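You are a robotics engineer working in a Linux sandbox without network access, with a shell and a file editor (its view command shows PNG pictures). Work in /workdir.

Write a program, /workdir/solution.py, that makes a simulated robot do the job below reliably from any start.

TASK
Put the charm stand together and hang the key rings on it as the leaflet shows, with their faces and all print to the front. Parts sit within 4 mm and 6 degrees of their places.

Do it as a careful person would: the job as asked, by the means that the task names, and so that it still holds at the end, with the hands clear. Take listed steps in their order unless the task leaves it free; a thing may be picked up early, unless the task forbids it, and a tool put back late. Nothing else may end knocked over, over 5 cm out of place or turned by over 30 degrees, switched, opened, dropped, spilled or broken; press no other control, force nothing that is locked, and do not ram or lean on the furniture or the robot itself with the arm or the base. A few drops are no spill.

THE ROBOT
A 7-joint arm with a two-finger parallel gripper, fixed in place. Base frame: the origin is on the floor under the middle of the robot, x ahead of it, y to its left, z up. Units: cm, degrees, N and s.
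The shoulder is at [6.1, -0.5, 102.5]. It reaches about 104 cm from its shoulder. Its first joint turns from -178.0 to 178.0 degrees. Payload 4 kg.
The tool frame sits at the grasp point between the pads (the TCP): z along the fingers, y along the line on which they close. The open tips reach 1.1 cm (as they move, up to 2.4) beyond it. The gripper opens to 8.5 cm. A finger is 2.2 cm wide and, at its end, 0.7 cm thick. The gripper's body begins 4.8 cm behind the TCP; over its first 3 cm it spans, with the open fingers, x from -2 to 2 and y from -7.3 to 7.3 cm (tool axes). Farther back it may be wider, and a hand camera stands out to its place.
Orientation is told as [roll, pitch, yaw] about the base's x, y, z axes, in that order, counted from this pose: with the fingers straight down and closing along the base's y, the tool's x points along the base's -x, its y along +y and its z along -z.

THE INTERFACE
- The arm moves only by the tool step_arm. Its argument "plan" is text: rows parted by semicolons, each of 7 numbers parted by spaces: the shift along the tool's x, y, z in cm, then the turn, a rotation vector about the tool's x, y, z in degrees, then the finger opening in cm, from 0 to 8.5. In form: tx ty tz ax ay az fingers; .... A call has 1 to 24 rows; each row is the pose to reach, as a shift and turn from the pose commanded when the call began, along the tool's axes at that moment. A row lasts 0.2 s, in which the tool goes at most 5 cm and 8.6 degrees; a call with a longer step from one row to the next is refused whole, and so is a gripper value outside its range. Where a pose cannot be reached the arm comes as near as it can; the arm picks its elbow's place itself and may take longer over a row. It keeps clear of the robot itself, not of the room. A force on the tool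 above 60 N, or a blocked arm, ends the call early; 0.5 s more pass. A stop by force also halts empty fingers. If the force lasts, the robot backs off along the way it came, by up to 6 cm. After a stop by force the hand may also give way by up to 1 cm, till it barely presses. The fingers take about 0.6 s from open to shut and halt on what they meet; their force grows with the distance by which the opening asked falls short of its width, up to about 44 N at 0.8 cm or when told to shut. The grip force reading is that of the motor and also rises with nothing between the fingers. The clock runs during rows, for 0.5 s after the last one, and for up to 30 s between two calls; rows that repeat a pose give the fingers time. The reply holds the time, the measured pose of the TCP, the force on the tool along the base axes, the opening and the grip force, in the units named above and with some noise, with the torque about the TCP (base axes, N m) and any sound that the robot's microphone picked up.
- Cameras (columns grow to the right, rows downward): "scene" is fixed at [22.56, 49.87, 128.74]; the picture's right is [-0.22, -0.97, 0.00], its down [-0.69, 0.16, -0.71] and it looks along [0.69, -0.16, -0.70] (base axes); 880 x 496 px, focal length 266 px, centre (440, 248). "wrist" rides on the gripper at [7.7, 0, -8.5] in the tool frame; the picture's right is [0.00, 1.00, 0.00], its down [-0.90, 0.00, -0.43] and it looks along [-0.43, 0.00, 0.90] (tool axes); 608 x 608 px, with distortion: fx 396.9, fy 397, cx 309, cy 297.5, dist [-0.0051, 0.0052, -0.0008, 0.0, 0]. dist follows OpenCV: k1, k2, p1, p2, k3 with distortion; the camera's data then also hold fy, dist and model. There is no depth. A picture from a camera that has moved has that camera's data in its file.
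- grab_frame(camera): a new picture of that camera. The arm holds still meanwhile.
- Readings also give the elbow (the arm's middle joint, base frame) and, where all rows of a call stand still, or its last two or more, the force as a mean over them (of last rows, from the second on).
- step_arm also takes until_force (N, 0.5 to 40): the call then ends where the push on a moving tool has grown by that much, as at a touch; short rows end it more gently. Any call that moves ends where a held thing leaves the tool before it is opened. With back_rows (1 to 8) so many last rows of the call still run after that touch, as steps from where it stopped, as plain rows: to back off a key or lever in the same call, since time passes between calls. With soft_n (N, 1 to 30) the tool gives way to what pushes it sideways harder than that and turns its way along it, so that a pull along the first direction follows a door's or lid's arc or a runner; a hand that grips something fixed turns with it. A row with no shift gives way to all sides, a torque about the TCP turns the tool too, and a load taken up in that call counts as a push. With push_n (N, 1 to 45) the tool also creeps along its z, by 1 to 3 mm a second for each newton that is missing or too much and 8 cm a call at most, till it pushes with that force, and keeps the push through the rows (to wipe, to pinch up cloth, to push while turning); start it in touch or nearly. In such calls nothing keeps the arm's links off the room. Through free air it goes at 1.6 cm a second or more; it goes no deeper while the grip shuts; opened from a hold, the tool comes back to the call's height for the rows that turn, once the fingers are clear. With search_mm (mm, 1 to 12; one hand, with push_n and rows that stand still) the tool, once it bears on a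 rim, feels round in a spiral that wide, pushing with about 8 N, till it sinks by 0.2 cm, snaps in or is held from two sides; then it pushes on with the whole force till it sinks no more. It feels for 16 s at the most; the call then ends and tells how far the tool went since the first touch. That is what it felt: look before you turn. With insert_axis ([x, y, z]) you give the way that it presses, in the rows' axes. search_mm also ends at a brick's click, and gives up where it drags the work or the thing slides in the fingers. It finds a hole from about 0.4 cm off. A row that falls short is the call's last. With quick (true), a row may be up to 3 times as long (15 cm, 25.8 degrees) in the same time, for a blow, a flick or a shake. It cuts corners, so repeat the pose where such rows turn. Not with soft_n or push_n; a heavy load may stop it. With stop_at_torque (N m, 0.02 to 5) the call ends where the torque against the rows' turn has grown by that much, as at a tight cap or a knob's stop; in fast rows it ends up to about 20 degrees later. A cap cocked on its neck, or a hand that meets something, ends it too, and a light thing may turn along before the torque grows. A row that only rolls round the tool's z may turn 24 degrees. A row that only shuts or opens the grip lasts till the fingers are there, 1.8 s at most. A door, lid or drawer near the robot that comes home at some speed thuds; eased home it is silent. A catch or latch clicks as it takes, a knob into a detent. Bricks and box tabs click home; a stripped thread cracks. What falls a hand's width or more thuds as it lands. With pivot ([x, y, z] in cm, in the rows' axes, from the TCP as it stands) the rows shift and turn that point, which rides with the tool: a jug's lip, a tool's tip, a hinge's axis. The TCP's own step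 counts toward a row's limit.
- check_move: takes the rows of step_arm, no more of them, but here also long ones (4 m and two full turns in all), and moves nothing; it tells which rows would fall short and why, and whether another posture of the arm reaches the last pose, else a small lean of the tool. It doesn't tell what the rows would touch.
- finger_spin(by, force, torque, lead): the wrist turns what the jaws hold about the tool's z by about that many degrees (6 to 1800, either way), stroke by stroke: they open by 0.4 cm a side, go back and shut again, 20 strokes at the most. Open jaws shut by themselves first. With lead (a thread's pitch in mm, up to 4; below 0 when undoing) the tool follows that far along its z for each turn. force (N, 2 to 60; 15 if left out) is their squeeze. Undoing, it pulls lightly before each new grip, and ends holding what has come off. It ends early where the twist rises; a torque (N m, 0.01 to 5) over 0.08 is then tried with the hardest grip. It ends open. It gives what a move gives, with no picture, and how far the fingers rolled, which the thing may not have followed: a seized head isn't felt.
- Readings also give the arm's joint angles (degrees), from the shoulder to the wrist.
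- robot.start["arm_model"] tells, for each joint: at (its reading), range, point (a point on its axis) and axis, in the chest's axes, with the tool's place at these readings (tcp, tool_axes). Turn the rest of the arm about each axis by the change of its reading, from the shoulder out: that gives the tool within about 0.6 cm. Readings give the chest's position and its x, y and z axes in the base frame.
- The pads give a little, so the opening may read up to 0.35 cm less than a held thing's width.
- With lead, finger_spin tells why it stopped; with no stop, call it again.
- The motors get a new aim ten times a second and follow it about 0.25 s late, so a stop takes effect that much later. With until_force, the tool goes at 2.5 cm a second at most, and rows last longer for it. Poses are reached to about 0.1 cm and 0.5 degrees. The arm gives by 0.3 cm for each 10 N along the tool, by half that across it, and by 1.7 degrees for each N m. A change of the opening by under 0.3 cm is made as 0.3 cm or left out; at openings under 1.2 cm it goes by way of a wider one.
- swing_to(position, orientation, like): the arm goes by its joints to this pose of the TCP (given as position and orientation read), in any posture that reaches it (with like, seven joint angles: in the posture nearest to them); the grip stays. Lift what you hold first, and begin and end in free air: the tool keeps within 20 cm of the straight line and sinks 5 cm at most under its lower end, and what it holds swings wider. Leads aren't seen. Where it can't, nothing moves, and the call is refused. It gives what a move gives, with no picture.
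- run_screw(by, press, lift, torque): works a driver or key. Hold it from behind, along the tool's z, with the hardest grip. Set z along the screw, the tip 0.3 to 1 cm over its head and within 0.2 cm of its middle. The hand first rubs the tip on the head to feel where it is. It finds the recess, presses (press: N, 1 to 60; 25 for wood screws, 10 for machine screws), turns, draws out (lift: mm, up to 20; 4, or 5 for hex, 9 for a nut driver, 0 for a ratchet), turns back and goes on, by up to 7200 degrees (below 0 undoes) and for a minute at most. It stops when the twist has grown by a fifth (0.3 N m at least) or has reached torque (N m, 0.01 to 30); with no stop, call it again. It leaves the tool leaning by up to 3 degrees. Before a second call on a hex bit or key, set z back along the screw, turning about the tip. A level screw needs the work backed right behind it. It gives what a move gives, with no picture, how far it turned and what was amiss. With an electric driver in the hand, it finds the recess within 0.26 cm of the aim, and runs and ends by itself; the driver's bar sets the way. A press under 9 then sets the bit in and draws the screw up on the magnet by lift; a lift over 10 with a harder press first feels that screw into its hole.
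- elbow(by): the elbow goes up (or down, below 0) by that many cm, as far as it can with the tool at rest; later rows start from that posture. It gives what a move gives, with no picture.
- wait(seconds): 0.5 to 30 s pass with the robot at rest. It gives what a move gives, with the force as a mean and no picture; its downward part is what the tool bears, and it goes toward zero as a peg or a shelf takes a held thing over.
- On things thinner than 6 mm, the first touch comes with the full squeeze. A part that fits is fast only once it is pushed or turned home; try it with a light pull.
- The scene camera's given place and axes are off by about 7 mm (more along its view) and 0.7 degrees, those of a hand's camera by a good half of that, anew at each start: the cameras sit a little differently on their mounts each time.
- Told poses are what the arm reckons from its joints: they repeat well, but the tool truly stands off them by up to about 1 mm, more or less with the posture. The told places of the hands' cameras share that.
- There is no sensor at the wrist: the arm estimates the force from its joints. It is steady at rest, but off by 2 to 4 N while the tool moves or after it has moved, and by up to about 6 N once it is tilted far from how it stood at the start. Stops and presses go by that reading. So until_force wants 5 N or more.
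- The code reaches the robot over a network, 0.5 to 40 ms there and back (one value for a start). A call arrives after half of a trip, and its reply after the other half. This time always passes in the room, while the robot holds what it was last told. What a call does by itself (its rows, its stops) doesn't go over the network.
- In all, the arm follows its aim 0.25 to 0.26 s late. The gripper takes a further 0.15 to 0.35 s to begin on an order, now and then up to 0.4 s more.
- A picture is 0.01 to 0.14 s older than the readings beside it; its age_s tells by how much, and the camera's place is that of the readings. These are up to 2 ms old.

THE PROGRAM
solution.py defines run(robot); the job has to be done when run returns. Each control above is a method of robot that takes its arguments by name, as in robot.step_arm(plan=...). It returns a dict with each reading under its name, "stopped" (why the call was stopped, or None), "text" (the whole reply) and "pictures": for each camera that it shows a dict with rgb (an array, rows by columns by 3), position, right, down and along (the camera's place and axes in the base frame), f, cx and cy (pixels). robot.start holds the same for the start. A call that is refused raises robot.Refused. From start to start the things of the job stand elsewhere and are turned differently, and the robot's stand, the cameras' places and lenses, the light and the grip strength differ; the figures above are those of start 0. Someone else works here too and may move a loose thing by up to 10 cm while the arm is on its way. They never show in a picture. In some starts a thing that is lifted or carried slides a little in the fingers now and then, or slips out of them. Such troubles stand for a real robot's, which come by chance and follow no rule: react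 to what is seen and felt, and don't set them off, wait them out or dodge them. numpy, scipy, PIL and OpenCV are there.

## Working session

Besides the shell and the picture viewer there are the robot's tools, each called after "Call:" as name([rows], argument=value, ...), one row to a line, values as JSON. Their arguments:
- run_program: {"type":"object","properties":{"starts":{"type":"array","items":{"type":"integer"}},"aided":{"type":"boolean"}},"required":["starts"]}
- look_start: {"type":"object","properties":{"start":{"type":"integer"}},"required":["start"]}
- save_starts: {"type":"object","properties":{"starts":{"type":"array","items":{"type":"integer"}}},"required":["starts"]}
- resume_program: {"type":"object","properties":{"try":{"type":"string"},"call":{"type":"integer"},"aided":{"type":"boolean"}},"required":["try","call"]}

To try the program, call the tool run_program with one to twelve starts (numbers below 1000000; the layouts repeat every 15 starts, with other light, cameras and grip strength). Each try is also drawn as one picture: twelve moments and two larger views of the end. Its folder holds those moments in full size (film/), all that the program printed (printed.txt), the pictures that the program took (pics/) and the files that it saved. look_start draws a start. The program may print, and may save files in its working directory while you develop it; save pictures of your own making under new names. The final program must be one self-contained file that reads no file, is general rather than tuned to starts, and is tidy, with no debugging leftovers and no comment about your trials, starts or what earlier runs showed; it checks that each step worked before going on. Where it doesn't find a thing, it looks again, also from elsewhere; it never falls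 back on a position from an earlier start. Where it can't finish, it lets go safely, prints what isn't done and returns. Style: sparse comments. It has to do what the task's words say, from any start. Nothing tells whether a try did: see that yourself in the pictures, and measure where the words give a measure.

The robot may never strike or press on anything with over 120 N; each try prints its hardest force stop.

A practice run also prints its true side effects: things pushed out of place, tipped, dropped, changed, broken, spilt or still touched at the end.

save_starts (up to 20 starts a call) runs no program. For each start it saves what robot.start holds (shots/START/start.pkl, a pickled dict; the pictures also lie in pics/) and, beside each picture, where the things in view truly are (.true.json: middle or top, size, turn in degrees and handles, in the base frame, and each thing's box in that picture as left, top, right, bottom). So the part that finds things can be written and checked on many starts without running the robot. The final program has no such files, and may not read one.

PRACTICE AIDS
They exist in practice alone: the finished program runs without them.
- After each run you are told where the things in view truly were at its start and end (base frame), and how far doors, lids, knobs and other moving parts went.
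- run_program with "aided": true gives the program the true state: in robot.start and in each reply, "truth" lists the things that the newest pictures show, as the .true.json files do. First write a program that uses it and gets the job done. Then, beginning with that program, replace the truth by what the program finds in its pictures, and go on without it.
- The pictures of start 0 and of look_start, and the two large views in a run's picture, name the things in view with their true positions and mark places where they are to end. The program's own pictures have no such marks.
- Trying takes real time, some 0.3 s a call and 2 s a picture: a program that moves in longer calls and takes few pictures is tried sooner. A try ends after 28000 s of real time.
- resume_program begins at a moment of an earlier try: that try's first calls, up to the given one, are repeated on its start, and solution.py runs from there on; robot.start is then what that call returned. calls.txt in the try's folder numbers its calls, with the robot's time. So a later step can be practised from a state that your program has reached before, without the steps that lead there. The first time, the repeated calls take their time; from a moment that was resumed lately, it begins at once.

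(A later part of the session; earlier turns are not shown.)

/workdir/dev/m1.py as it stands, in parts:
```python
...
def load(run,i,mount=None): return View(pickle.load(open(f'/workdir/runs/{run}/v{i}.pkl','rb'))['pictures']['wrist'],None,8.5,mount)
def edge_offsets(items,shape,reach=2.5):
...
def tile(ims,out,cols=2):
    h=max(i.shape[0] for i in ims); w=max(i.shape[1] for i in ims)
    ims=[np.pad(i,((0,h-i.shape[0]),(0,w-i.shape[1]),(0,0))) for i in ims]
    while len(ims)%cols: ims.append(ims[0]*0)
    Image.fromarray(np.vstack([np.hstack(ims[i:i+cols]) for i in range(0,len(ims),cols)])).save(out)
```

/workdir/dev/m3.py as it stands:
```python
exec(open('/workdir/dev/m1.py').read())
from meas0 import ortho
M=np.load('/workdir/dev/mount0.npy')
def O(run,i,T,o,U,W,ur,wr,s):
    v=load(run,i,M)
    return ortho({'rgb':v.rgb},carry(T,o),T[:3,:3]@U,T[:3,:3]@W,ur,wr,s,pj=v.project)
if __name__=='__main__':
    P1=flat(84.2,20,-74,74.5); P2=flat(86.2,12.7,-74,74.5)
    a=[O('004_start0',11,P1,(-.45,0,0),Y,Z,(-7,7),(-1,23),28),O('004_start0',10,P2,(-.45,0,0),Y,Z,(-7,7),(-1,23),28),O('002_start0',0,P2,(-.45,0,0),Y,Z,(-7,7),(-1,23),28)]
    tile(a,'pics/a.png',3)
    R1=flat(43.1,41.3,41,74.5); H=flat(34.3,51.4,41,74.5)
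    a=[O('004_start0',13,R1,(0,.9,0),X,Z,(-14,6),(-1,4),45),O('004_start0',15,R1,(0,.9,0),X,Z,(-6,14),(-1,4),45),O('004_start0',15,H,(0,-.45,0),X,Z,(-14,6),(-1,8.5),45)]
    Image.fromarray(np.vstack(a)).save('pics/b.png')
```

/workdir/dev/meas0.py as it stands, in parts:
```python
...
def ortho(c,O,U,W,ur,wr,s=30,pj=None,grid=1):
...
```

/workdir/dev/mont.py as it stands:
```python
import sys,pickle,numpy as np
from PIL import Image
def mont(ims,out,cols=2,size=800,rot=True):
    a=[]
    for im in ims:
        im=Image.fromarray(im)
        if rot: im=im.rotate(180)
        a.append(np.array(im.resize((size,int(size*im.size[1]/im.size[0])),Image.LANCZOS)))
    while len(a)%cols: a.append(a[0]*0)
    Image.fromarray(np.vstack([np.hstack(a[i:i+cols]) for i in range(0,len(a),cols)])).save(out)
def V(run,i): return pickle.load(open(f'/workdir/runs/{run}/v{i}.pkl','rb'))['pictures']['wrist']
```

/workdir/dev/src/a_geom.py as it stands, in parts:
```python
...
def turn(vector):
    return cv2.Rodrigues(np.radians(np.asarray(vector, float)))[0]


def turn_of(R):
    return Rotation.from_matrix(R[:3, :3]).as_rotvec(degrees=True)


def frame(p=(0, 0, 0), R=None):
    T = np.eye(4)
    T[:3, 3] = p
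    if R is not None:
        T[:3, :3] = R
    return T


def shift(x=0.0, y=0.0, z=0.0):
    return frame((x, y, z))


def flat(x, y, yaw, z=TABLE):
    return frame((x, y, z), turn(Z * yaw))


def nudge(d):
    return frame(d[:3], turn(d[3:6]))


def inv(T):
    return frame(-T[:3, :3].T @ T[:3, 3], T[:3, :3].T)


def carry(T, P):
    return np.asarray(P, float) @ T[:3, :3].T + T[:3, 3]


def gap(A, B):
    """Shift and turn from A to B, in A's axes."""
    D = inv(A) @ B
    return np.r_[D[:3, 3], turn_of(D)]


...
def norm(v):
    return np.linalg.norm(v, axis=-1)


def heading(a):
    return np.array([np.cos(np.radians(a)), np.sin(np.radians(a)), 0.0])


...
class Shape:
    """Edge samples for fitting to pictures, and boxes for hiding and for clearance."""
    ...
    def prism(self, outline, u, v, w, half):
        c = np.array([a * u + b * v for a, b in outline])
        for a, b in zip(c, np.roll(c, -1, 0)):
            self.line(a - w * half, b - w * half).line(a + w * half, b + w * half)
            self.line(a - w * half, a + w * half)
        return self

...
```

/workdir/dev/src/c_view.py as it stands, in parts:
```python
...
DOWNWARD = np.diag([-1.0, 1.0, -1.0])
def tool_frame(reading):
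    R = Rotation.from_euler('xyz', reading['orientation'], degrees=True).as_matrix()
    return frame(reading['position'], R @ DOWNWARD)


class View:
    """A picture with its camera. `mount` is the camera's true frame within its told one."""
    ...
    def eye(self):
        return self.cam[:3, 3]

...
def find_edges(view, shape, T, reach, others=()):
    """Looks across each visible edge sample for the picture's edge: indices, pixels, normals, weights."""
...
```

View /workdir/pics/a.png

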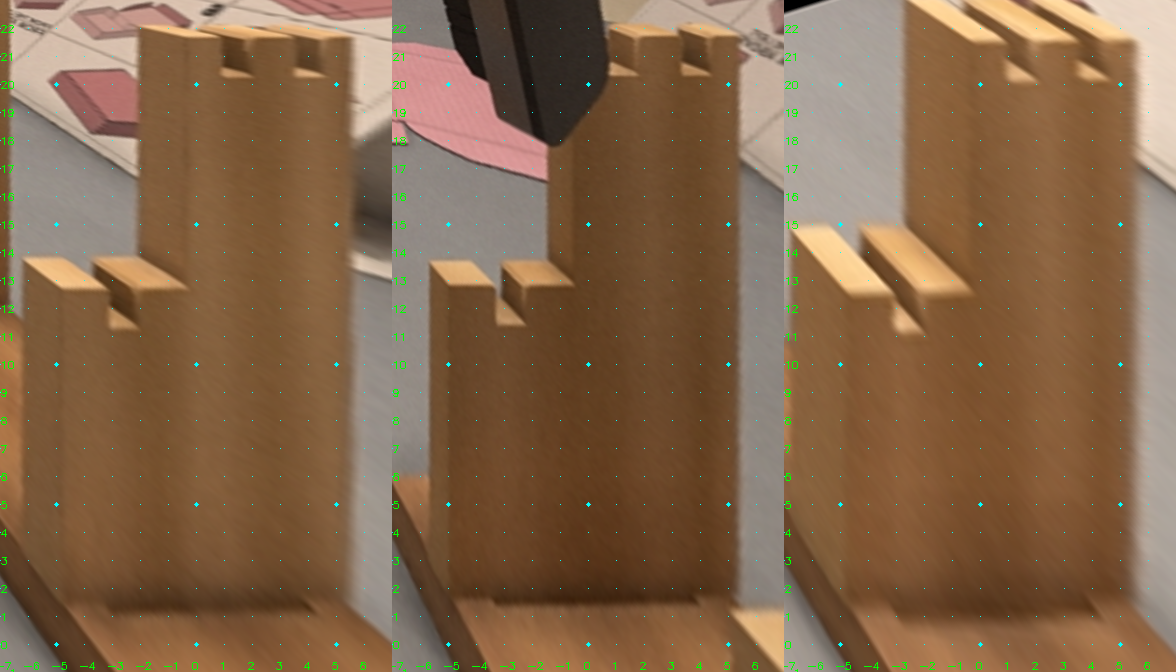

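View /workdir/pics/b.png

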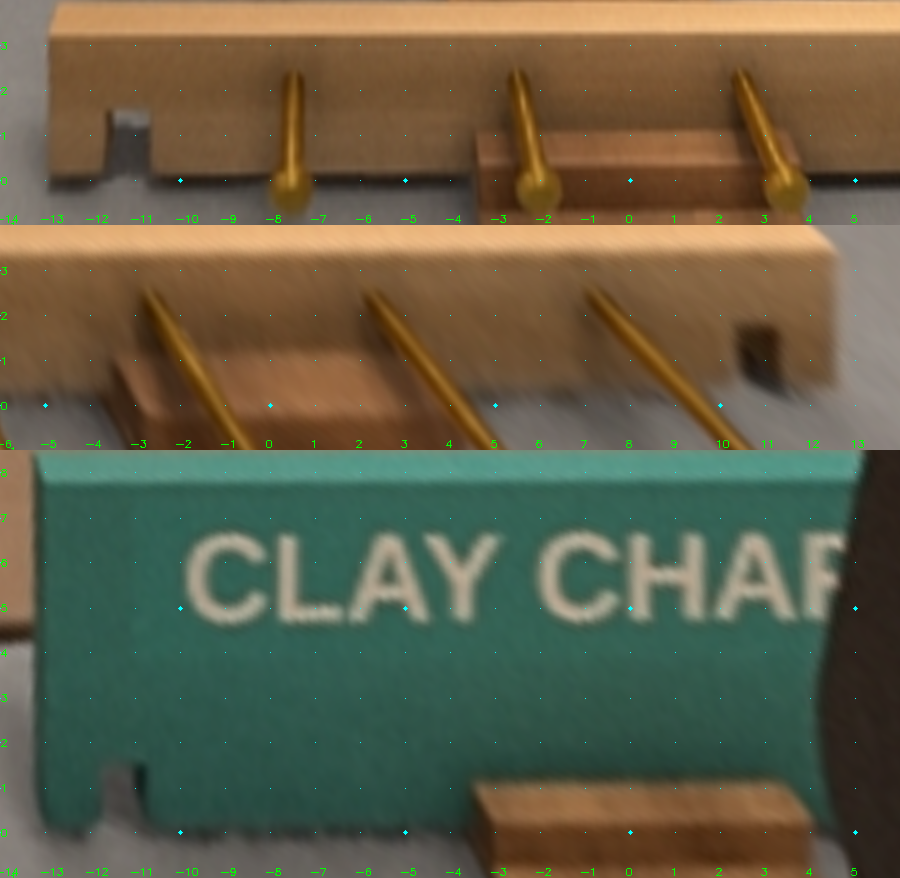

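```bash
cd /workdir; cat > dev/m4.py <<'EOF'
exec(open('/workdir/dev/m3.py').read().split("if __name__")[0])
def notch(c,top,d=1.4,w=.5): return [(c-w,top),(c-w,top-d),(c+w,top-d),(c+w,top)]
PN=Shape(.25).prism([(-5.2,1.9),(-5.2,12.9),*notch(-2.95,12.9),(-.6,12.9),(-.6,21.9),*notch(1.15,21.9),*notch(3.8,21.9),(5.2,21.9),(5.2,1.9)],Y,Z,X,.45)
for y,z in [((-5.2,-3.45),12.9),((-5.2,5.2),11.5),((-2.45,5.2),12.9),((-.6,5.2),20.5),((-.6,.65),21.9),((1.65,3.3),21.9),((4.3,5.2),21.9)]: PN.box((-.45,.45),y,(0,z))
def board(h):
    S=Shape(.25).prism([(-13,0),*notch(-11.2,0,-1.4),*notch(11.2,0,-1.4),(13,0),(13,h),(-13,h)],X,Z,Y,.45)
    for x,z in [((-13,-11.7),0),((-10.7,10.7),0),((11.7,13),0),((-13,13),1.4)]: S.box(x,(-.45,.45),(z,h))
    return S
RL=board(3.2);HD=board(7.8)
allv=[load('002_start0',i,M) for i in range(6)]+[load('004_start0',i,M) for i in range(5,22)]
def fit(S,T0,others=()):
    vs=[v for v in allv if len(find_edges(v,S,T0,3,others)[0])>60]
    F=Fit(lambda x:[(v,S,T0@nudge(x),v.cam,others) for v in vs],[.5,.5,.5,1,1,1],(5,4,2.5,2,2))
    print(F.x.round(3),F.doubt.round(3),F.share,F.seen,len(vs))
    T=T0@nudge(F.x); return T,vs
if __name__=='__main__':
    P1=flat(84.2,20,-74,74.5); P2=flat(86.2,12.7,-74,74.5)
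    T1,v1=fit(PN,P1,[(P2,PN.boxes)]); T2,v2=fit(PN,P2,[(P1,PN.boxes)])
    print(gap(T1,T2))
    edge_offsets([(v,T1,[(P2,PN.boxes)]) for v in v1]+[(v,T2,[(P1,PN.boxes)]) for v in v2],PN)
    R1=flat(43.1,41.3,41,74.5)@shift(0,1.35);R2=flat(39.1,45.9,41,74.5)@shift(0,1.35); H=flat(34.3,51.4,41,74.5)
    A1,w1=fit(RL,R1);A2,w2=fit(RL,R2,[(R1,RL.boxes)]);A3,w3=fit(HD,H,[(R2,RL.boxes)])
    print(gap(A1,A2),gap(A2,A3))
    edge_offsets([(v,A1,()) for v in w1]+[(v,A2,[(R1,RL.boxes)]) for v in w2],RL)
EOF
python3 dev/m4.py | awk '{ if ($0 ~ /dir \[ ?-?1\. +-?0\. +-?0\.\]/ && 0) next; print}' | cut -c1-130 | sed 's/  */ /g' | awk '$NF>12 || !/mid/'
```

```text
[-0.155 0.118 -0.069 0.632 -0.152 -0.626] [0.007 0.012 0.009 0.059 0.028 0.041] 0.7720070422535211 3408 13
[-0.108 0.099 -0.078 0.315 -0.134 -0.614] [0.008 0.013 0.01 0.074 0.034 0.055] 0.702034303948943 2507 10
[ 7.61565494 -0.02534576 -0.02849253 -0.31718033 0.01590035 0.01218044]
0 mid [-0.45 -5.2 7.4 ] dir [0. 0. 1.] -> [-0.435 -5.197 7.4 ] sd [0.01 0.01 0.18] 265
1 mid [ 0.45 -5.2 7.4 ] dir [0. 0. 1.] -> [ 0.437 -5.173 7.4 ] sd [0.01 0.01 0.18] 332
2 mid [ 0. -5.2 1.9] dir [1. 0. 0.] -> [ 0. -5.265 2.023] sd [0.18 0.04 0.06] 37
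3 mid [-0.45 -4.32 12.9 ] dir [0. 1. 0.] -> [-0.429 -4.325 13.082] sd [0.02 0.18 0.03] 49
4 mid [ 0.45 -4.32 12.9 ] dir [0. 1. 0.] -> [ 0.466 -4.325 13.113] sd [0.01 0.18 0.03] 59
5 mid [ 0. -5.2 12.9] dir [1. 0. 0.] -> [-0. -5.156 13.084] sd [0.18 0.06 0.07] 27
6 mid [-0.45 -3.45 12.2 ] dir [ 0. 0. -1.] -> [-0.404 -3.489 12.2 ] sd [0.05 0.07 0.18] 21
8 mid [ 0. -3.45 12.9 ] dir [1. 0. 0.] -> [-0. -3.433 13.027] sd [0.18 0.09 0.1 ] 18
9 mid [-0.45 -2.95 11.5 ] dir [0. 1. 0.] -> [-0.407 -2.95 11.614] sd [0.03 0.18 0.06] 23
12 mid [-0.45 -2.45 12.2 ] dir [0. 0. 1.] -> [-0.402 -2.496 12.2 ] sd [0.02 0.04 0.18] 17
13 mid [ 0.45 -2.45 12.2 ] dir [0. 0. 1.] -> [ 0.411 -2.436 12.2 ] sd [0.02 0.05 0.18] 31
15 mid [-0.45 -1.52 12.9 ] dir [0. 1. 0.] -> [-0.451 -1.525 13.056] sd [0.01 0.18 0.03] 59
16 mid [ 0.45 -1.52 12.9 ] dir [0. 1. 0.] -> [ 0.446 -1.525 13.09 ] sd [0.01 0.18 0.03] 58
17 mid [ 0. -2.45 12.9 ] dir [1. 0. 0.] -> [-0. -2.505 12.956] sd [0.18 0.06 0.07] 28
18 mid [-0.45 -0.6 17.4 ] dir [0. 0. 1.] -> [-0.441 -0.677 17.4 ] sd [0.01 0.02 0.18] 80
19 mid [ 0.45 -0.6 17.4 ] dir [0. 0. 1.] -> [ 0.439 -0.657 17.4 ] sd [0.01 0.02 0.18] 222
20 mid [ 0. -0.6 12.9] dir [1. 0. 0.] -> [-0. -0.682 13.099] sd [0.18 0.08 0.08] 24
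21 mid [-0.45 0.03 21.9 ] dir [0. 1. 0.] -> [-0.454 0.025 21.873] sd [0.02 0.18 0.02] 21
22 mid [ 0.45 0.03 21.9 ] dir [0. 1. 0.] -> [ 0.47 0.025 21.888] sd [0.02 0.18 0.02] 23
23 mid [ 0. -0.6 21.9] dir [1. 0. 0.] -> [-0. -0.659 21.858] sd [0.18 0.06 0.04] 16
24 mid [-0.45 0.65 21.2 ] dir [ 0. 0. -1.] -> [-0.396 0.668 21.2 ] sd [0.04 0.1 0.18] 18
26 mid [ 0. 0.65 21.9 ] dir [1. 0. 0.] -> [-0. 0.643 21.861] sd [0.18 0.07 0.04] 15
27 mid [-0.45 1.15 20.5 ] dir [0. 1. 0.] -> [-0.434 1.15 20.426] sd [0.03 0.18 0.04] 16
30 mid [-0.45 1.65 21.2 ] dir [0. 0. 1.] -> [-0.438 1.685 21.2 ] sd [0.02 0.05 0.18] 13
33 mid [-0.45 2.47 21.9 ] dir [0. 1. 0.] -> [-0.475 2.475 21.859] sd [0.02 0.18 0.02] 32
34 mid [ 0.45 2.47 21.9 ] dir [0. 1. 0.] -> [ 0.464 2.475 21.858] sd [0.02 0.18 0.02] 22
36 mid [-0.45 3.3 21.2 ] dir [ 0. 0. -1.] -> [-0.398 3.297 21.2 ] sd [0.04 0.09 0.18] 19
38 mid [ 0. 3.3 21.9] dir [1. 0. 0.] -> [-0. 3.181 21.884] sd [0.18 0.09 0.05] 17
39 mid [-0.45 3.8 20.5 ] dir [0. 1. 0.] -> [-0.455 3.8 20.423] sd [0.04 0.18 0.04] 15
42 mid [-0.45 4.3 21.2 ] dir [0. 0. 1.] -> [-0.426 4.217 21.2 ] sd [0.02 0.05 0.18] 13
48 mid [-0.45 5.2 11.9 ] dir [ 0. 0. -1.] -> [-0.45 5.192 11.9 ] sd [0.01 0.02 0.18] 516
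49 mid [ 0.45 5.2 11.9 ] dir [ 0. 0. -1.] -> [ 0.364 5.135 11.9 ] sd [0.02 0.04 0.18] 99
50 mid [ 0. 5.2 21.9] dir [1. 0. 0.] -> [-0. 5.24 21.907] sd [0.18 0.08 0.04] 18
51 mid [-0.45 0. 1.9 ] dir [ 0. -1. 0.] -> [-0.549 0. 1.872] sd [0.02 0.18 0.04] 168
52 mid [0.45 0. 1.9 ] dir [ 0. -1. 0.] -> [0.524 0. 1.994] sd [0.03 0.18 0.03] 94
[ 0.024 0.272 -0.114 1.24 0.035 0.223] [0.012 0.009 0.009 0.143 0.066 0.046] 0.9219626168224299 2140 10
[ 0.014 0.194 -0.096 1.361 -0.056 0.179] [0.015 0.012 0.011 0.209 0.077 0.056] 0.8716723549488055 1465 8
[ 0.025 0.251 -0.105 0.559 -0.009 0.172] [0.016 0.014 0.015 0.098 0.09 0.073] 0.8063829787234043 1410 5
[ 0.01301662 6.01686183 -0.11177647 0.12138786 -0.09167162 -0.04285513] [ 0.01474256 6.00470164 -0.15206157 -0.80225159 0.0486
0 mid [-12.35 -0.45 0. ] dir [1. 0. 0.] -> [-12.35 -0.466 0.023] sd [0.18 0.03 0.04] 31
3 mid [-11.7 -0.45 0.7 ] dir [0. 0. 1.] -> [-11.708 -0.481 0.7 ] sd [0.05 0.1 0.18] 15
6 mid [-11.2 -0.45 1.4 ] dir [1. 0. 0.] -> [-11.2 -0.451 1.471] sd [0.18 0.04 0.06] 17
9 mid [-10.7 -0.45 0.7 ] dir [ 0. 0. -1.] -> [-10.719 -0.473 0.7 ] sd [0.03 0.06 0.18] 23
12 mid [ 0. -0.45 0. ] dir [1. 0. 0.] -> [ 0. -0.476 0.042] sd [0.18 0.01 0.02] 399
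18 mid [11.2 -0.45 1.4 ] dir [1. 0. 0.] -> [11.2 -0.437 1.421] sd [0.18 0.07 0.09] 15
21 mid [11.7 -0.45 0.7 ] dir [ 0. 0. -1.] -> [11.656 -0.496 0.7 ] sd [0.08 0.08 0.18] 14
27 mid [13. -0.45 1.6 ] dir [0. 0. 1.] -> [12.923 -0.492 1.6 ] sd [0.05 0.05 0.18] 49
30 mid [ 0. -0.45 3.2 ] dir [-1. 0. 0.] -> [ 0. -0.449 3.183] sd [0.18 0.01 0.01] 678
31 mid [0. 0.45 3.2 ] dir [-1. 0. 0.] -> [-0. 0.459 3.208] sd [0.18 0.01 0.01] 606
32 mid [13. 0. 3.2] dir [0. 1. 0.] -> [12.961 -0. 3.233] sd [0.06 0.18 0.07] 14
33 mid [-13. -0.45 1.6 ] dir [ 0. 0. -1.] -> [-13.002 -0.464 1.6 ] sd [0.02 0.04 0.18] 50
34 mid [-13. 0.45 1.6 ] dir [ 0. 0. -1.] -> [-12.983 0.356 1.6 ] sd [0.04 0.09 0.18] 34
```

```bash
cd /workdir; cat > dev/m5.py <<'EOF'
exec(open('/workdir/dev/m3.py').read().split("if __name__")[0])
K=lambda x,y:flat(x-.05,y+.15,-44,73.9)
a=[O('004_start0',18,K(57.7,6.3),(0,-.2,0),X,Z,(-3,3),(0,7),50),O('004_start0',17,K(48.9,14.9),(0,-.2,0),X,Z,(-3,3),(0,7),50),O('004_start0',18,K(61.9,10.5),(0,-.2,0),X,Z,(-3,3),(0,7),50),O('004_start0',20,flat(69.05,5.15,-45,73.9),(0,-.15,0),X,Z,(-4,4),(0,7),50)]
a=np.hstack(a)
b=O('002_start0',4,K(53.2,14.9),(0,0,1.6),X,Y,(-14,14),(-6,6),30)
c=O('004_start0',12,flat(85.25,16.5,-74,73.9),(0,0,2.3),X,Y,(-7.5,7.5),(-8,8),22.5)
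b=np.hstack([b,c]); b=np.pad(b,((0,0),(0,a.shape[1]-b.shape[1]),(0,0)))
Image.fromarray(np.vstack([a,b])).save('pics/a.png')
EOF
python3 dev/m5.py
```

```text
(no output)
```

View /workdir/pics/a.png

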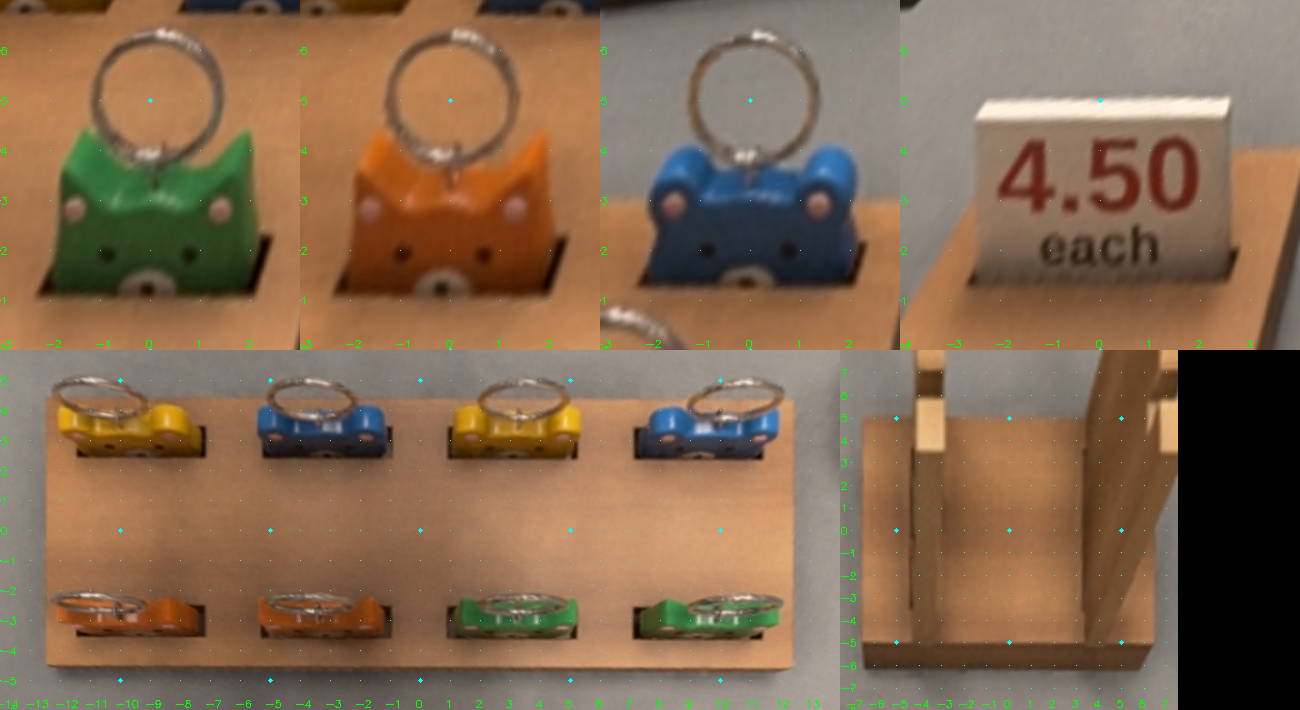

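```bash
cd /workdir; cat > dev/m6.py <<'EOF'
exec(open('/workdir/dev/m1.py').read())
from meas0 import ortho
ims=[]
for i,U in [(3,X),(6,X),(7,Y),(5,X)]:
    s=pickle.load(open(f'shots/{i}/start.pkl','rb')); T=tool_frame(s); c=s['pictures']['scene']
    print(carry(inv(T),c['position']))
    ims.append(ortho(c,T[:3,3],T[:3,:3]@U,-T[:3,2],(-12,12),(-3,30),16))
tile(ims,'pics/a.png',4)
EOF
python3 dev/m6.py
```

```text
[ 22.05 -51.44 -20.79]
[  8.22  39.65 -25.35]
[ 48.53672034  44.25544112 -28.26533054]
[ 10.19 -69.92 -45.76]
```

View /workdir/pics/a.png

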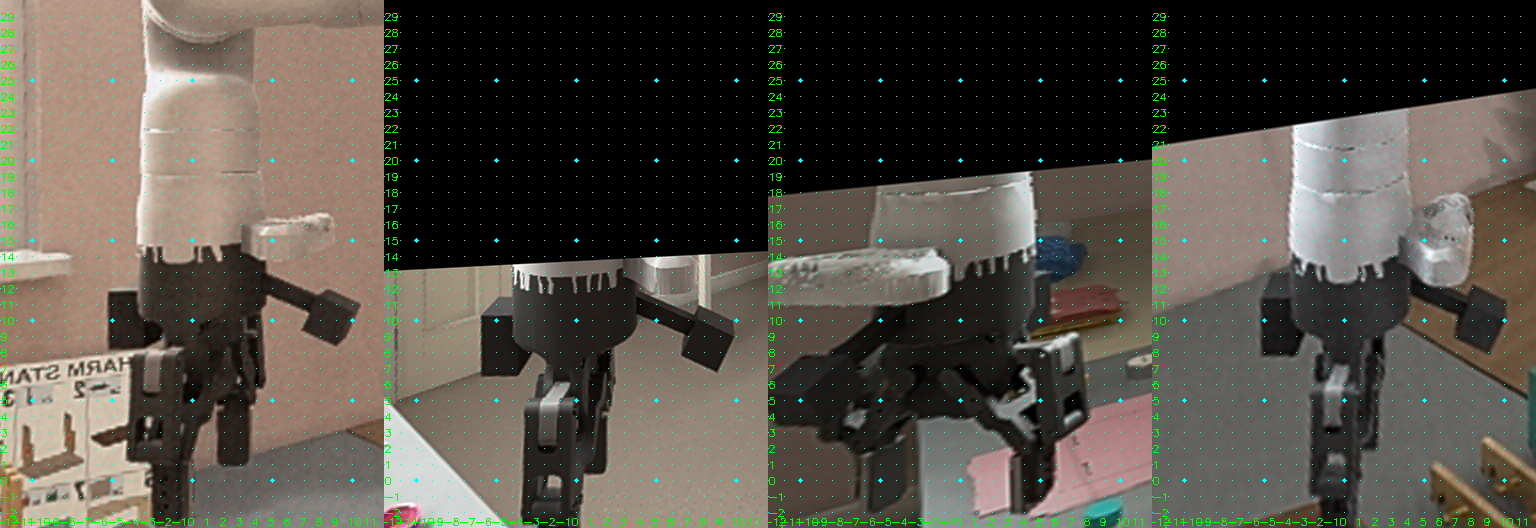

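```bash
cd /workdir
cat > dev/src/d_arm.py <<'EOF'

# ---------------------------------------------------------------- the arm

SHOULDER = np.array([6.0, 0.0, 102.5])
WRIST_BACK, UPPER_ARM, FOREARM = 31.0, 42.08, 31.43
LENS = frame((7.7, 0, -8.45), np.array([[0, -0.9027, -0.4303], [1, 0, 0], [0, -0.4303, 0.9027]]))


def aim(p, azimuth, tilt):
    """Tool frame at p: fingers leaning by `tilt` from straight down towards `azimuth`, camera uppermost."""
    return frame(p, turn(Z * azimuth) @ turn(Y * (180 - tilt)) @ np.diag([-1.0, -1.0, 1.0]))


def bearing(p):
    return np.degrees(np.arctan2(p[1] - SHOULDER[1], p[0] - SHOULDER[0]))


def stretch(T):
    """Distance of the wrist from the shoulder."""
    return norm(T[..., :3, 3] - WRIST_BACK * T[..., :3, 2] - SHOULDER)


def between(A, B, t):
    d = gap(A, B)
    return A @ nudge(d * t)


class Arm:
    def __init__(self, robot):
        self.robot = robot
        self.mount = np.eye(4)
        self.note(robot.start)
        self.grip = 8.5

    def note(self, reading):
        self.reading = reading
        self.T = tool_frame(reading)
        self.width = reading['width']
        self.force = np.array(reading['ft_force'], float)
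        return reading

    def rows(self, poses, **options):
        plan = '; '.join(' '.join('%.3f' % v for v in (*gap(self.T, T), self.grip)) for T in poses)
        return self.note(self.robot.step_arm(plan=plan, **options))

    def trace(self, waypoints, step, angle):
        """Rows along the waypoints, starting and ending gently."""
        points = [self.T, *waypoints]
        gaps = [gap(A, B) for A, B in zip(points, points[1:])]
        ends = np.r_[0, np.cumsum([max(norm(d[:3]) / step, norm(d[3:]) / angle, 1e-6) for d in gaps])]
        pace = np.ones(1)
        while pace.sum() < ends[-1]:
            i = np.arange(len(pace) + 1)
            pace = np.minimum(1.0, 0.4 * (1 + np.minimum(i, i[::-1])))
        out = []
        for s in np.cumsum(pace) / pace.sum() * ends[-1]:
            k = min(np.searchsorted(ends, s, 'right'), len(gaps)) - 1
            out.append(points[k] @ nudge(gaps[k] * (s - ends[k]) / (ends[k + 1] - ends[k])))
        return out

    def move(self, *waypoints, step=4.5, angle=8.0, rest=1, **options):
        """True if the move ran to its end."""
        poses = self.trace(waypoints, step, angle)
        poses += poses[-1:] * rest
        while poses:
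            count = len(poses) if len(poses) <= 22 else min(22, len(poses) - 4)
            part, poses = poses[:count], poses[count:]
            d = gap(self.T, part[0])
            if norm(d[:3]) > 4.9 or norm(d[3:]) > 8.5:
                part.insert(0, between(self.T, part[0], 0.5))
            if self.rows(part, **options)['stopped'] or norm(gap(self.T, part[-1])[:3]) > 2.5:
                return False
        return True

    def picture(self):
        pic = self.robot.grab_frame(camera='wrist')['pictures']['wrist']
        return View(pic, self.T, self.width, self.mount)

EOF
cat > dev/devtail.py <<'EOF'

# DEV ONLY
import pickle as _pk, time as _tm
class _Log:
    def __init__(s, r): s._r=r; s.start=r.start; s.Refused=r.Refused; s.log=[('start',{},r.start)]
    def __getattr__(s, n):
        f=getattr(s._r,n)
        def g(**k):
            r=f(**k); s.log.append((n,k,r))
            if n!='grab_frame' and n!='check_move':
                ex=[l for l in r['text'].split('\n') if not l.startswith(('time','position','orientation','ft_','width','grasp_f','joint','elbow','chest'))]
                print('  #%d %s%s t=%.0f p=%s w=%.2f F=%s q=%s %s'%(len(s.log)-1,n[:5],''.join(' %s=%s'%(a,b) for a,b in k.items() if a not in('plan','insert_axis','position','orientation','like','pivot')),r['time'],r['position'],r['width'],r['ft_force'],[int(a) for a in r['joint angles']],' | '.join(ex)))
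            return r
        return g
_run=run
def run(robot):
    global LOG
    LOG=_Log(robot)
    try: _run(LOG)
    finally: _pk.dump(LOG.log,open('log.pkl','wb'))
EOF
cat > dev/x_survey.py <<'EOF'
PIXEL_ORIGIN=-0.5
def hand_mask(v): return np.zeros(v.rgb.shape[:2],bool)
def eye_pose(eye, azimuth, tilt):
    T=aim((0,0,0),azimuth,tilt); T[:3,3]=eye-T[:3,:3]@LENS[:3,3]; return T
def run(robot):
    a=Arm(robot)
    a.move(shift(z=max(0,116-a.T[2,3]))@a.T)
    first=True
    for az,r,h,tilt,spin in [(55,42,124,35,0),(30,36,122,25,0),(30,60,126,42,0),(8,62,126,42,0),(0,45,122,32,0)]:
        T=eye_pose(SHOULDER*(1,1,0)+heading(az)*r+Z*h,az+spin,tilt)
        if first:
            b=bearing(a.T[:3,3])
            U=eye_pose(SHOULDER*(1,1,0)+heading(b)*45+Z*128,b,30)
            o=Rotation.from_matrix(U[:3,:3]@DOWNWARD).as_euler('xyz',degrees=True)
            a.note(robot.swing_to(position=U[:3,3].tolist(),orientation=o.tolist(),like=[b,0,0,85,0,65,0])); first=False
        a.move(T); a.picture()
EOF
cat dev/src/a_geom.py dev/src/c_view.py dev/src/d_arm.py dev/x_survey.py dev/devtail.py > solution.py
python3 -c "
exec(open('solution.py').read())
print(aim((0,0,0),0,30).round(2)); print(aim((0,0,0),0,0).round(2))"
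```

```text
[[ 0.87  0.    0.5   0.  ]
 [ 0.   -1.    0.    0.  ]
 [ 0.5   0.   -0.87  0.  ]
 [ 0.    0.    0.    1.  ]]
[[ 1.  0.  0.  0.]
 [ 0. -1.  0.  0.]
 [ 0.  0. -1.  0.]
 [ 0.  0.  0.  1.]]
```

Call:
run_program(starts=[0,1], aided=true)

```text
start 0: the program ran to its end; ended at 22 s after 12 calls; force stops 0; side effects: none; picture: runs/005_start0/film.png
truly, at the start (base frame, cm): slotted stand base middle [64.3, 31.9, 75.2], turned -32.0 degrees; stepped side panel middle [84.2, 20.0, 85.4], turned -74.0 degrees; stepped side panel middle [86.2, 12.7, 85.4], turned -74.0 degrees; peg rail middle [43.1, 41.3, 76.1], turned 41.0 degrees; peg rail middle [39.1, 45.9, 76.1], turned 41.0 degrees; header sign middle [34.3, 51.4, 78.4], turned 41.0 degrees; price tag middle [69.1, 5.0, 76.5], turned -45.0 degrees; pink clay dish middle [73.6, -7.9, 75.1], turned -110.0 degrees; green clay dish middle [67.1, -2.8, 75.1], turned 66.0 degrees; orange cat key ring middle [44.4, 19.3, 77.3], turned -44.0 degrees; green cat key ring middle [57.7, 6.3, 77.3], turned -44.0 degrees; orange cat key ring middle [48.9, 14.9, 77.3], turned -44.0 degrees; green cat key ring middle [53.3, 10.6, 77.3], turned -44.0 degrees; blue bear key ring middle [53.1, 19.2, 77.3], turned -44.0 degrees; yellow bear key ring middle [57.5, 14.9, 77.3], turned -44.0 degrees; blue bear key ring middle [61.9, 10.5, 77.3], turned -44.0 degrees
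truly, at the end (base frame, cm): slotted stand base middle [64.3, 31.9, 75.2], turned -32.0 degrees; stepped side panel middle [84.2, 20.0, 85.4], turned -74.0 degrees; stepped side panel middle [86.2, 12.7, 85.4], turned -74.0 degrees; peg rail middle [43.1, 41.3, 76.1], turned 41.0 degrees; peg rail middle [39.1, 45.9, 76.1], turned 41.0 degrees; header sign middle [34.3, 51.4, 78.4], turned 41.0 degrees; price tag middle [69.1, 5.0, 76.5], turned -45.0 degrees; pink clay dish middle [73.6, -7.9, 75.1], turned -110.0 degrees; green clay dish middle [67.1, -2.8, 75.1], turned 66.0 degrees; orange cat key ring middle [44.4, 19.3, 77.3], turned -44.0 degrees; green cat key ring middle [57.7, 6.3, 77.3], turned -44.0 degrees; orange cat key ring middle [48.9, 14.9, 77.3], turned -44.0 degrees; green cat key ring middle [53.3, 10.6, 77.3], turned -44.0 degrees; blue bear key ring middle [53.1, 19.2, 77.3], turned -44.0 degrees; yellow bear key ring middle [57.5, 14.9, 77.3], turned -44.0 degrees; blue bear key ring middle [61.9, 10.5, 77.3], turned -44.0 degrees
  #1 step_ t=2 p=[52.56, -14.04, 116.0] w=8.53 F=[2.7, 0.8, 1.5] q=[4, 27, 43, 54, -19, 103, -149] 
  #2 swing t=10 p=[46.75, -12.29, 116.85] w=8.53 F=[0.2, -0.4, 1.0] q=[-12, -5, 4, 97, 0, 59, 0] 
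  #3 step_ t=14 p=[29.12, 33.2, 112.39] w=8.53 F=[2.9, 0.2, 0.6] q=[14, -12, -30, 111, -15, 45, 15] 
  #5 step_ t=16 p=[34.36, 16.28, 111.05] w=8.53 F=[0.5, -0.2, 3.1] q=[2, -16, -17, 112, -10, 59, 13] 
  #7 step_ t=18 p=[57.89, 29.85, 114.6] w=8.53 F=[1.4, -1.5, 2.7] q=[9, 13, -25, 89, 12, 37, -9] 
  #9 step_ t=20 p=[67.31, 8.58, 114.64] w=8.53 F=[1.4, -0.6, 1.4] q=[-4, 15, -16, 85, 8, 38, -6] 
  #11 step_ t=22 p=[48.92, 0.03, 110.64] w=8.53 F=[0.8, -1.3, 1.4] q=[-13, -5, -11, 109, -2, 43, 2]

start 1: the program ran to its end; ended at 19 s after 12 calls; force stops 0; side effects: none; picture: runs/005_start1/film.png
truly, at the start (base frame, cm): slotted stand base middle [62.4, 38.4, 75.2], turned 62.0 degrees; stepped side panel middle [73.6, 18.0, 85.4], turned -39.0 degrees; stepped side panel middle [79.6, 13.3, 85.4], turned -39.0 degrees; peg rail middle [32.8, 38.3, 76.1], turned 50.0 degrees; peg rail middle [28.2, 42.1, 76.1], turned 50.0 degrees; header sign middle [22.6, 46.8, 78.4], turned 50.0 degrees; price tag middle [57.2, 9.4, 76.5], turned -31.0 degrees; pink clay dish middle [73.6, 0.7, 75.1], turned -130.0 degrees; green clay dish middle [51.5, -0.5, 75.1], turned 35.0 degrees; orange cat key ring middle [32.0, 21.8, 77.3], turned -27.0 degrees; green cat key ring middle [48.5, 13.3, 77.3], turned -27.0 degrees; orange cat key ring middle [37.5, 19.0, 77.3], turned -27.0 degrees; green cat key ring middle [43.0, 16.1, 77.3], turned -27.0 degrees; blue bear key ring middle [40.3, 24.3, 77.3], turned -27.0 degrees; yellow bear key ring middle [45.8, 21.4, 77.3], turned -27.0 degrees; blue bear key ring middle [51.3, 18.6, 77.3], turned -27.0 degrees
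truly, at the end (base frame, cm): slotted stand base middle [62.4, 38.4, 75.2], turned 62.0 degrees; stepped side panel middle [73.6, 18.0, 85.4], turned -39.0 degrees; stepped side panel middle [79.6, 13.3, 85.4], turned -39.0 degrees; peg rail middle [32.8, 38.3, 76.1], turned 50.0 degrees; peg rail middle [28.2, 42.1, 76.1], turned 50.0 degrees; header sign middle [22.6, 46.8, 78.4], turned 50.0 degrees; price tag middle [57.2, 9.4, 76.5], turned -31.0 degrees; pink clay dish middle [73.6, 0.7, 75.1], turned -130.0 degrees; green clay dish middle [51.5, -0.5, 75.1], turned 35.0 degrees; orange cat key ring middle [32.0, 21.8, 77.3], turned -27.0 degrees; green cat key ring middle [48.5, 13.3, 77.3], turned -27.0 degrees; orange cat key ring middle [37.5, 19.0, 77.3], turned -27.0 degrees; green cat key ring middle [43.0, 16.1, 77.3], turned -27.0 degrees; blue bear key ring middle [40.3, 24.3, 77.3], turned -27.0 degrees; yellow bear key ring middle [45.8, 21.4, 77.3], turned -27.0 degrees; blue bear key ring middle [51.3, 18.6, 77.3], turned -27.0 degrees
  #1 step_ t=2 p=[33.29, 31.7, 116.01] w=8.51 F=[-0.4, 0.9, 0.4] q=[48, 14, -1, 68, 0, 96, 130] 
  #2 swing t=9 p=[33.78, 32.27, 116.81] w=8.51 F=[1.1, -0.4, -0.4] q=[38, -5, -9, 96, -1, 59, 1] 
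  #3 step_ t=10 p=[29.21, 33.23, 112.72] w=8.51 F=[0.4, 1.2, -0.7] q=[40, -11, -10, 111, -5, 44, 5] 
  #5 step_ t=12 p=[34.2, 16.22, 111.06] w=8.51 F=[0.8, 0.7, 0.1] q=[28, -16, 0, 113, 0, 58, 1] 
  #7 step_ t=14 p=[58.01, 29.94, 114.36] w=8.51 F=[1.3, 1.8, -0.7] q=[28, 12, -1, 89, 0, 37, 0] 
  #9 step_ t=16 p=[67.41, 8.59, 114.62] w=8.51 F=[1.9, 0.3, -0.1] q=[12, 14, 5, 86, -4, 37, 3] 
  #11 step_ t=19 p=[48.9, 0.12, 110.74] w=8.51 F=[2.0, 1.0, -1.2] q=[10, -6, 8, 109, 2, 44, -2]
```

```bash
cd /workdir; cat >> dev/m1.py <<'EOF'
def logviews(run,mount=None):
    L=pickle.load(open(f'/workdir/runs/{run}/log.pkl','rb')); out={}; last=L[0][2]
    for i,(n,k,r) in enumerate(L):
        if n=='grab_frame' and k['camera']=='wrist':
            v=View(r['pictures']['wrist'],tool_frame(last),last['width'],mount); v.truth=r.get('truth'); out[i]=v
        elif 'position' in r: last=r
    return out
EOF
python3 -c "
exec(open('dev/m1.py').read())
V=logviews('005_start1')
for v in V.values(): print((inv(v.tool)@v.told)[:3,3].round(2), turn_of(inv(v.tool)@v.told).round(2))
tile([cv2.resize(v.rgb,(420,420),interpolation=cv2.INTER_AREA) for v in V.values()],'pics/a.png',3)
"
```

```text
[ 7.93 -0.01 -8.31] [-19.98 -19.95  88.31]
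[ 7.95 -0.05 -8.32] [-19.99 -19.94  88.28]
[ 7.92 -0.03 -8.32] [-19.97 -19.9   88.28]
[ 7.9  -0.08 -8.34] [-19.94 -19.91  88.31]
[ 7.89 -0.07 -8.35] [-19.93 -19.89  88.34]
```

View /workdir/pics/a.png

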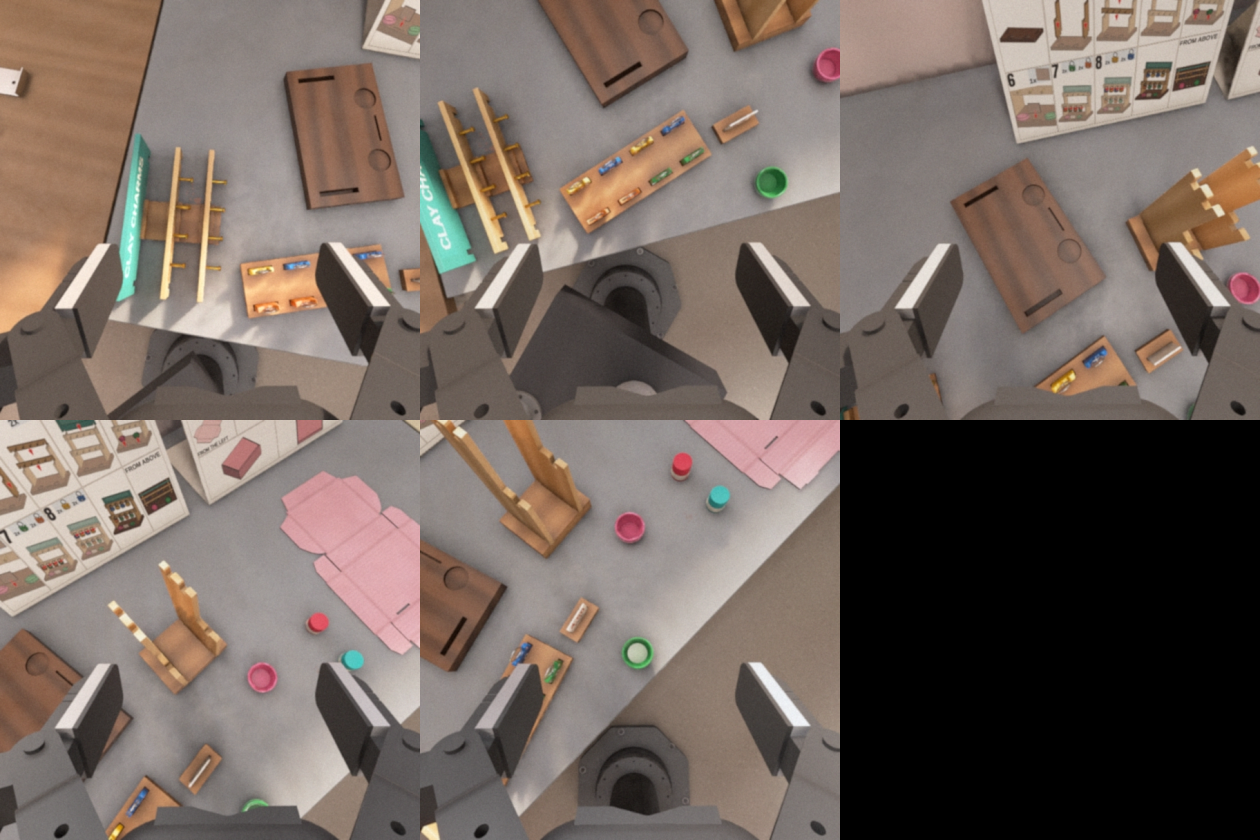

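```bash
cd /workdir; sed -i 's/a.move(T); a.picture()/a.move(T); a.note(robot.wait(seconds=0.5)); a.picture()/' dev/x_survey.py
sed -i "s/                print('  #%d/                open('calls.log','a').write('  #%d/; s/' | '.join(ex)))/' | '.join(ex))+'\\\\n')/" dev/devtail.py
cat >> dev/devtail.py <<'EOF'
def print(*a):
    t=' '.join(str(x) for x in a); open('calls.log','a').write(t+'\n')
EOF
cat dev/src/a_geom.py dev/src/c_view.py dev/src/d_arm.py dev/x_survey.py dev/devtail.py > solution.py; python3 -c "exec(open('solution.py').read())"; tail -14 dev/devtail.py
```

```text
            r=f(**k); s.log.append((n,k,r))
            if n!='grab_frame' and n!='check_move':
                ex=[l for l in r['text'].split('\n') if not l.startswith(('time','position','orientation','ft_','width','grasp_f','joint','elbow','chest'))]
                open('calls.log','a').write('  #%d %s%s t=%.0f p=%s w=%.2f F=%s q=%s %s'%(len(s.log)-1,n[:5],''.join(' %s=%s'%(a,b) for a,b in k.items() if a not in('plan','insert_axis','position','orientation','like','pivot')),r['time'],r['position'],r['width'],r['ft_force'],[int(a) for a in r['joint angles']],' | '.join(ex))+'\n')
            return r
        return g
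_run=run
def run(robot):
    global LOG
    LOG=_Log(robot)
    try: _run(LOG)
    finally: _pk.dump(LOG.log,open('log.pkl','wb'))
def print(*a):
    t=' '.join(str(x) for x in a); open('calls.log','a').write(t+'\n')
```

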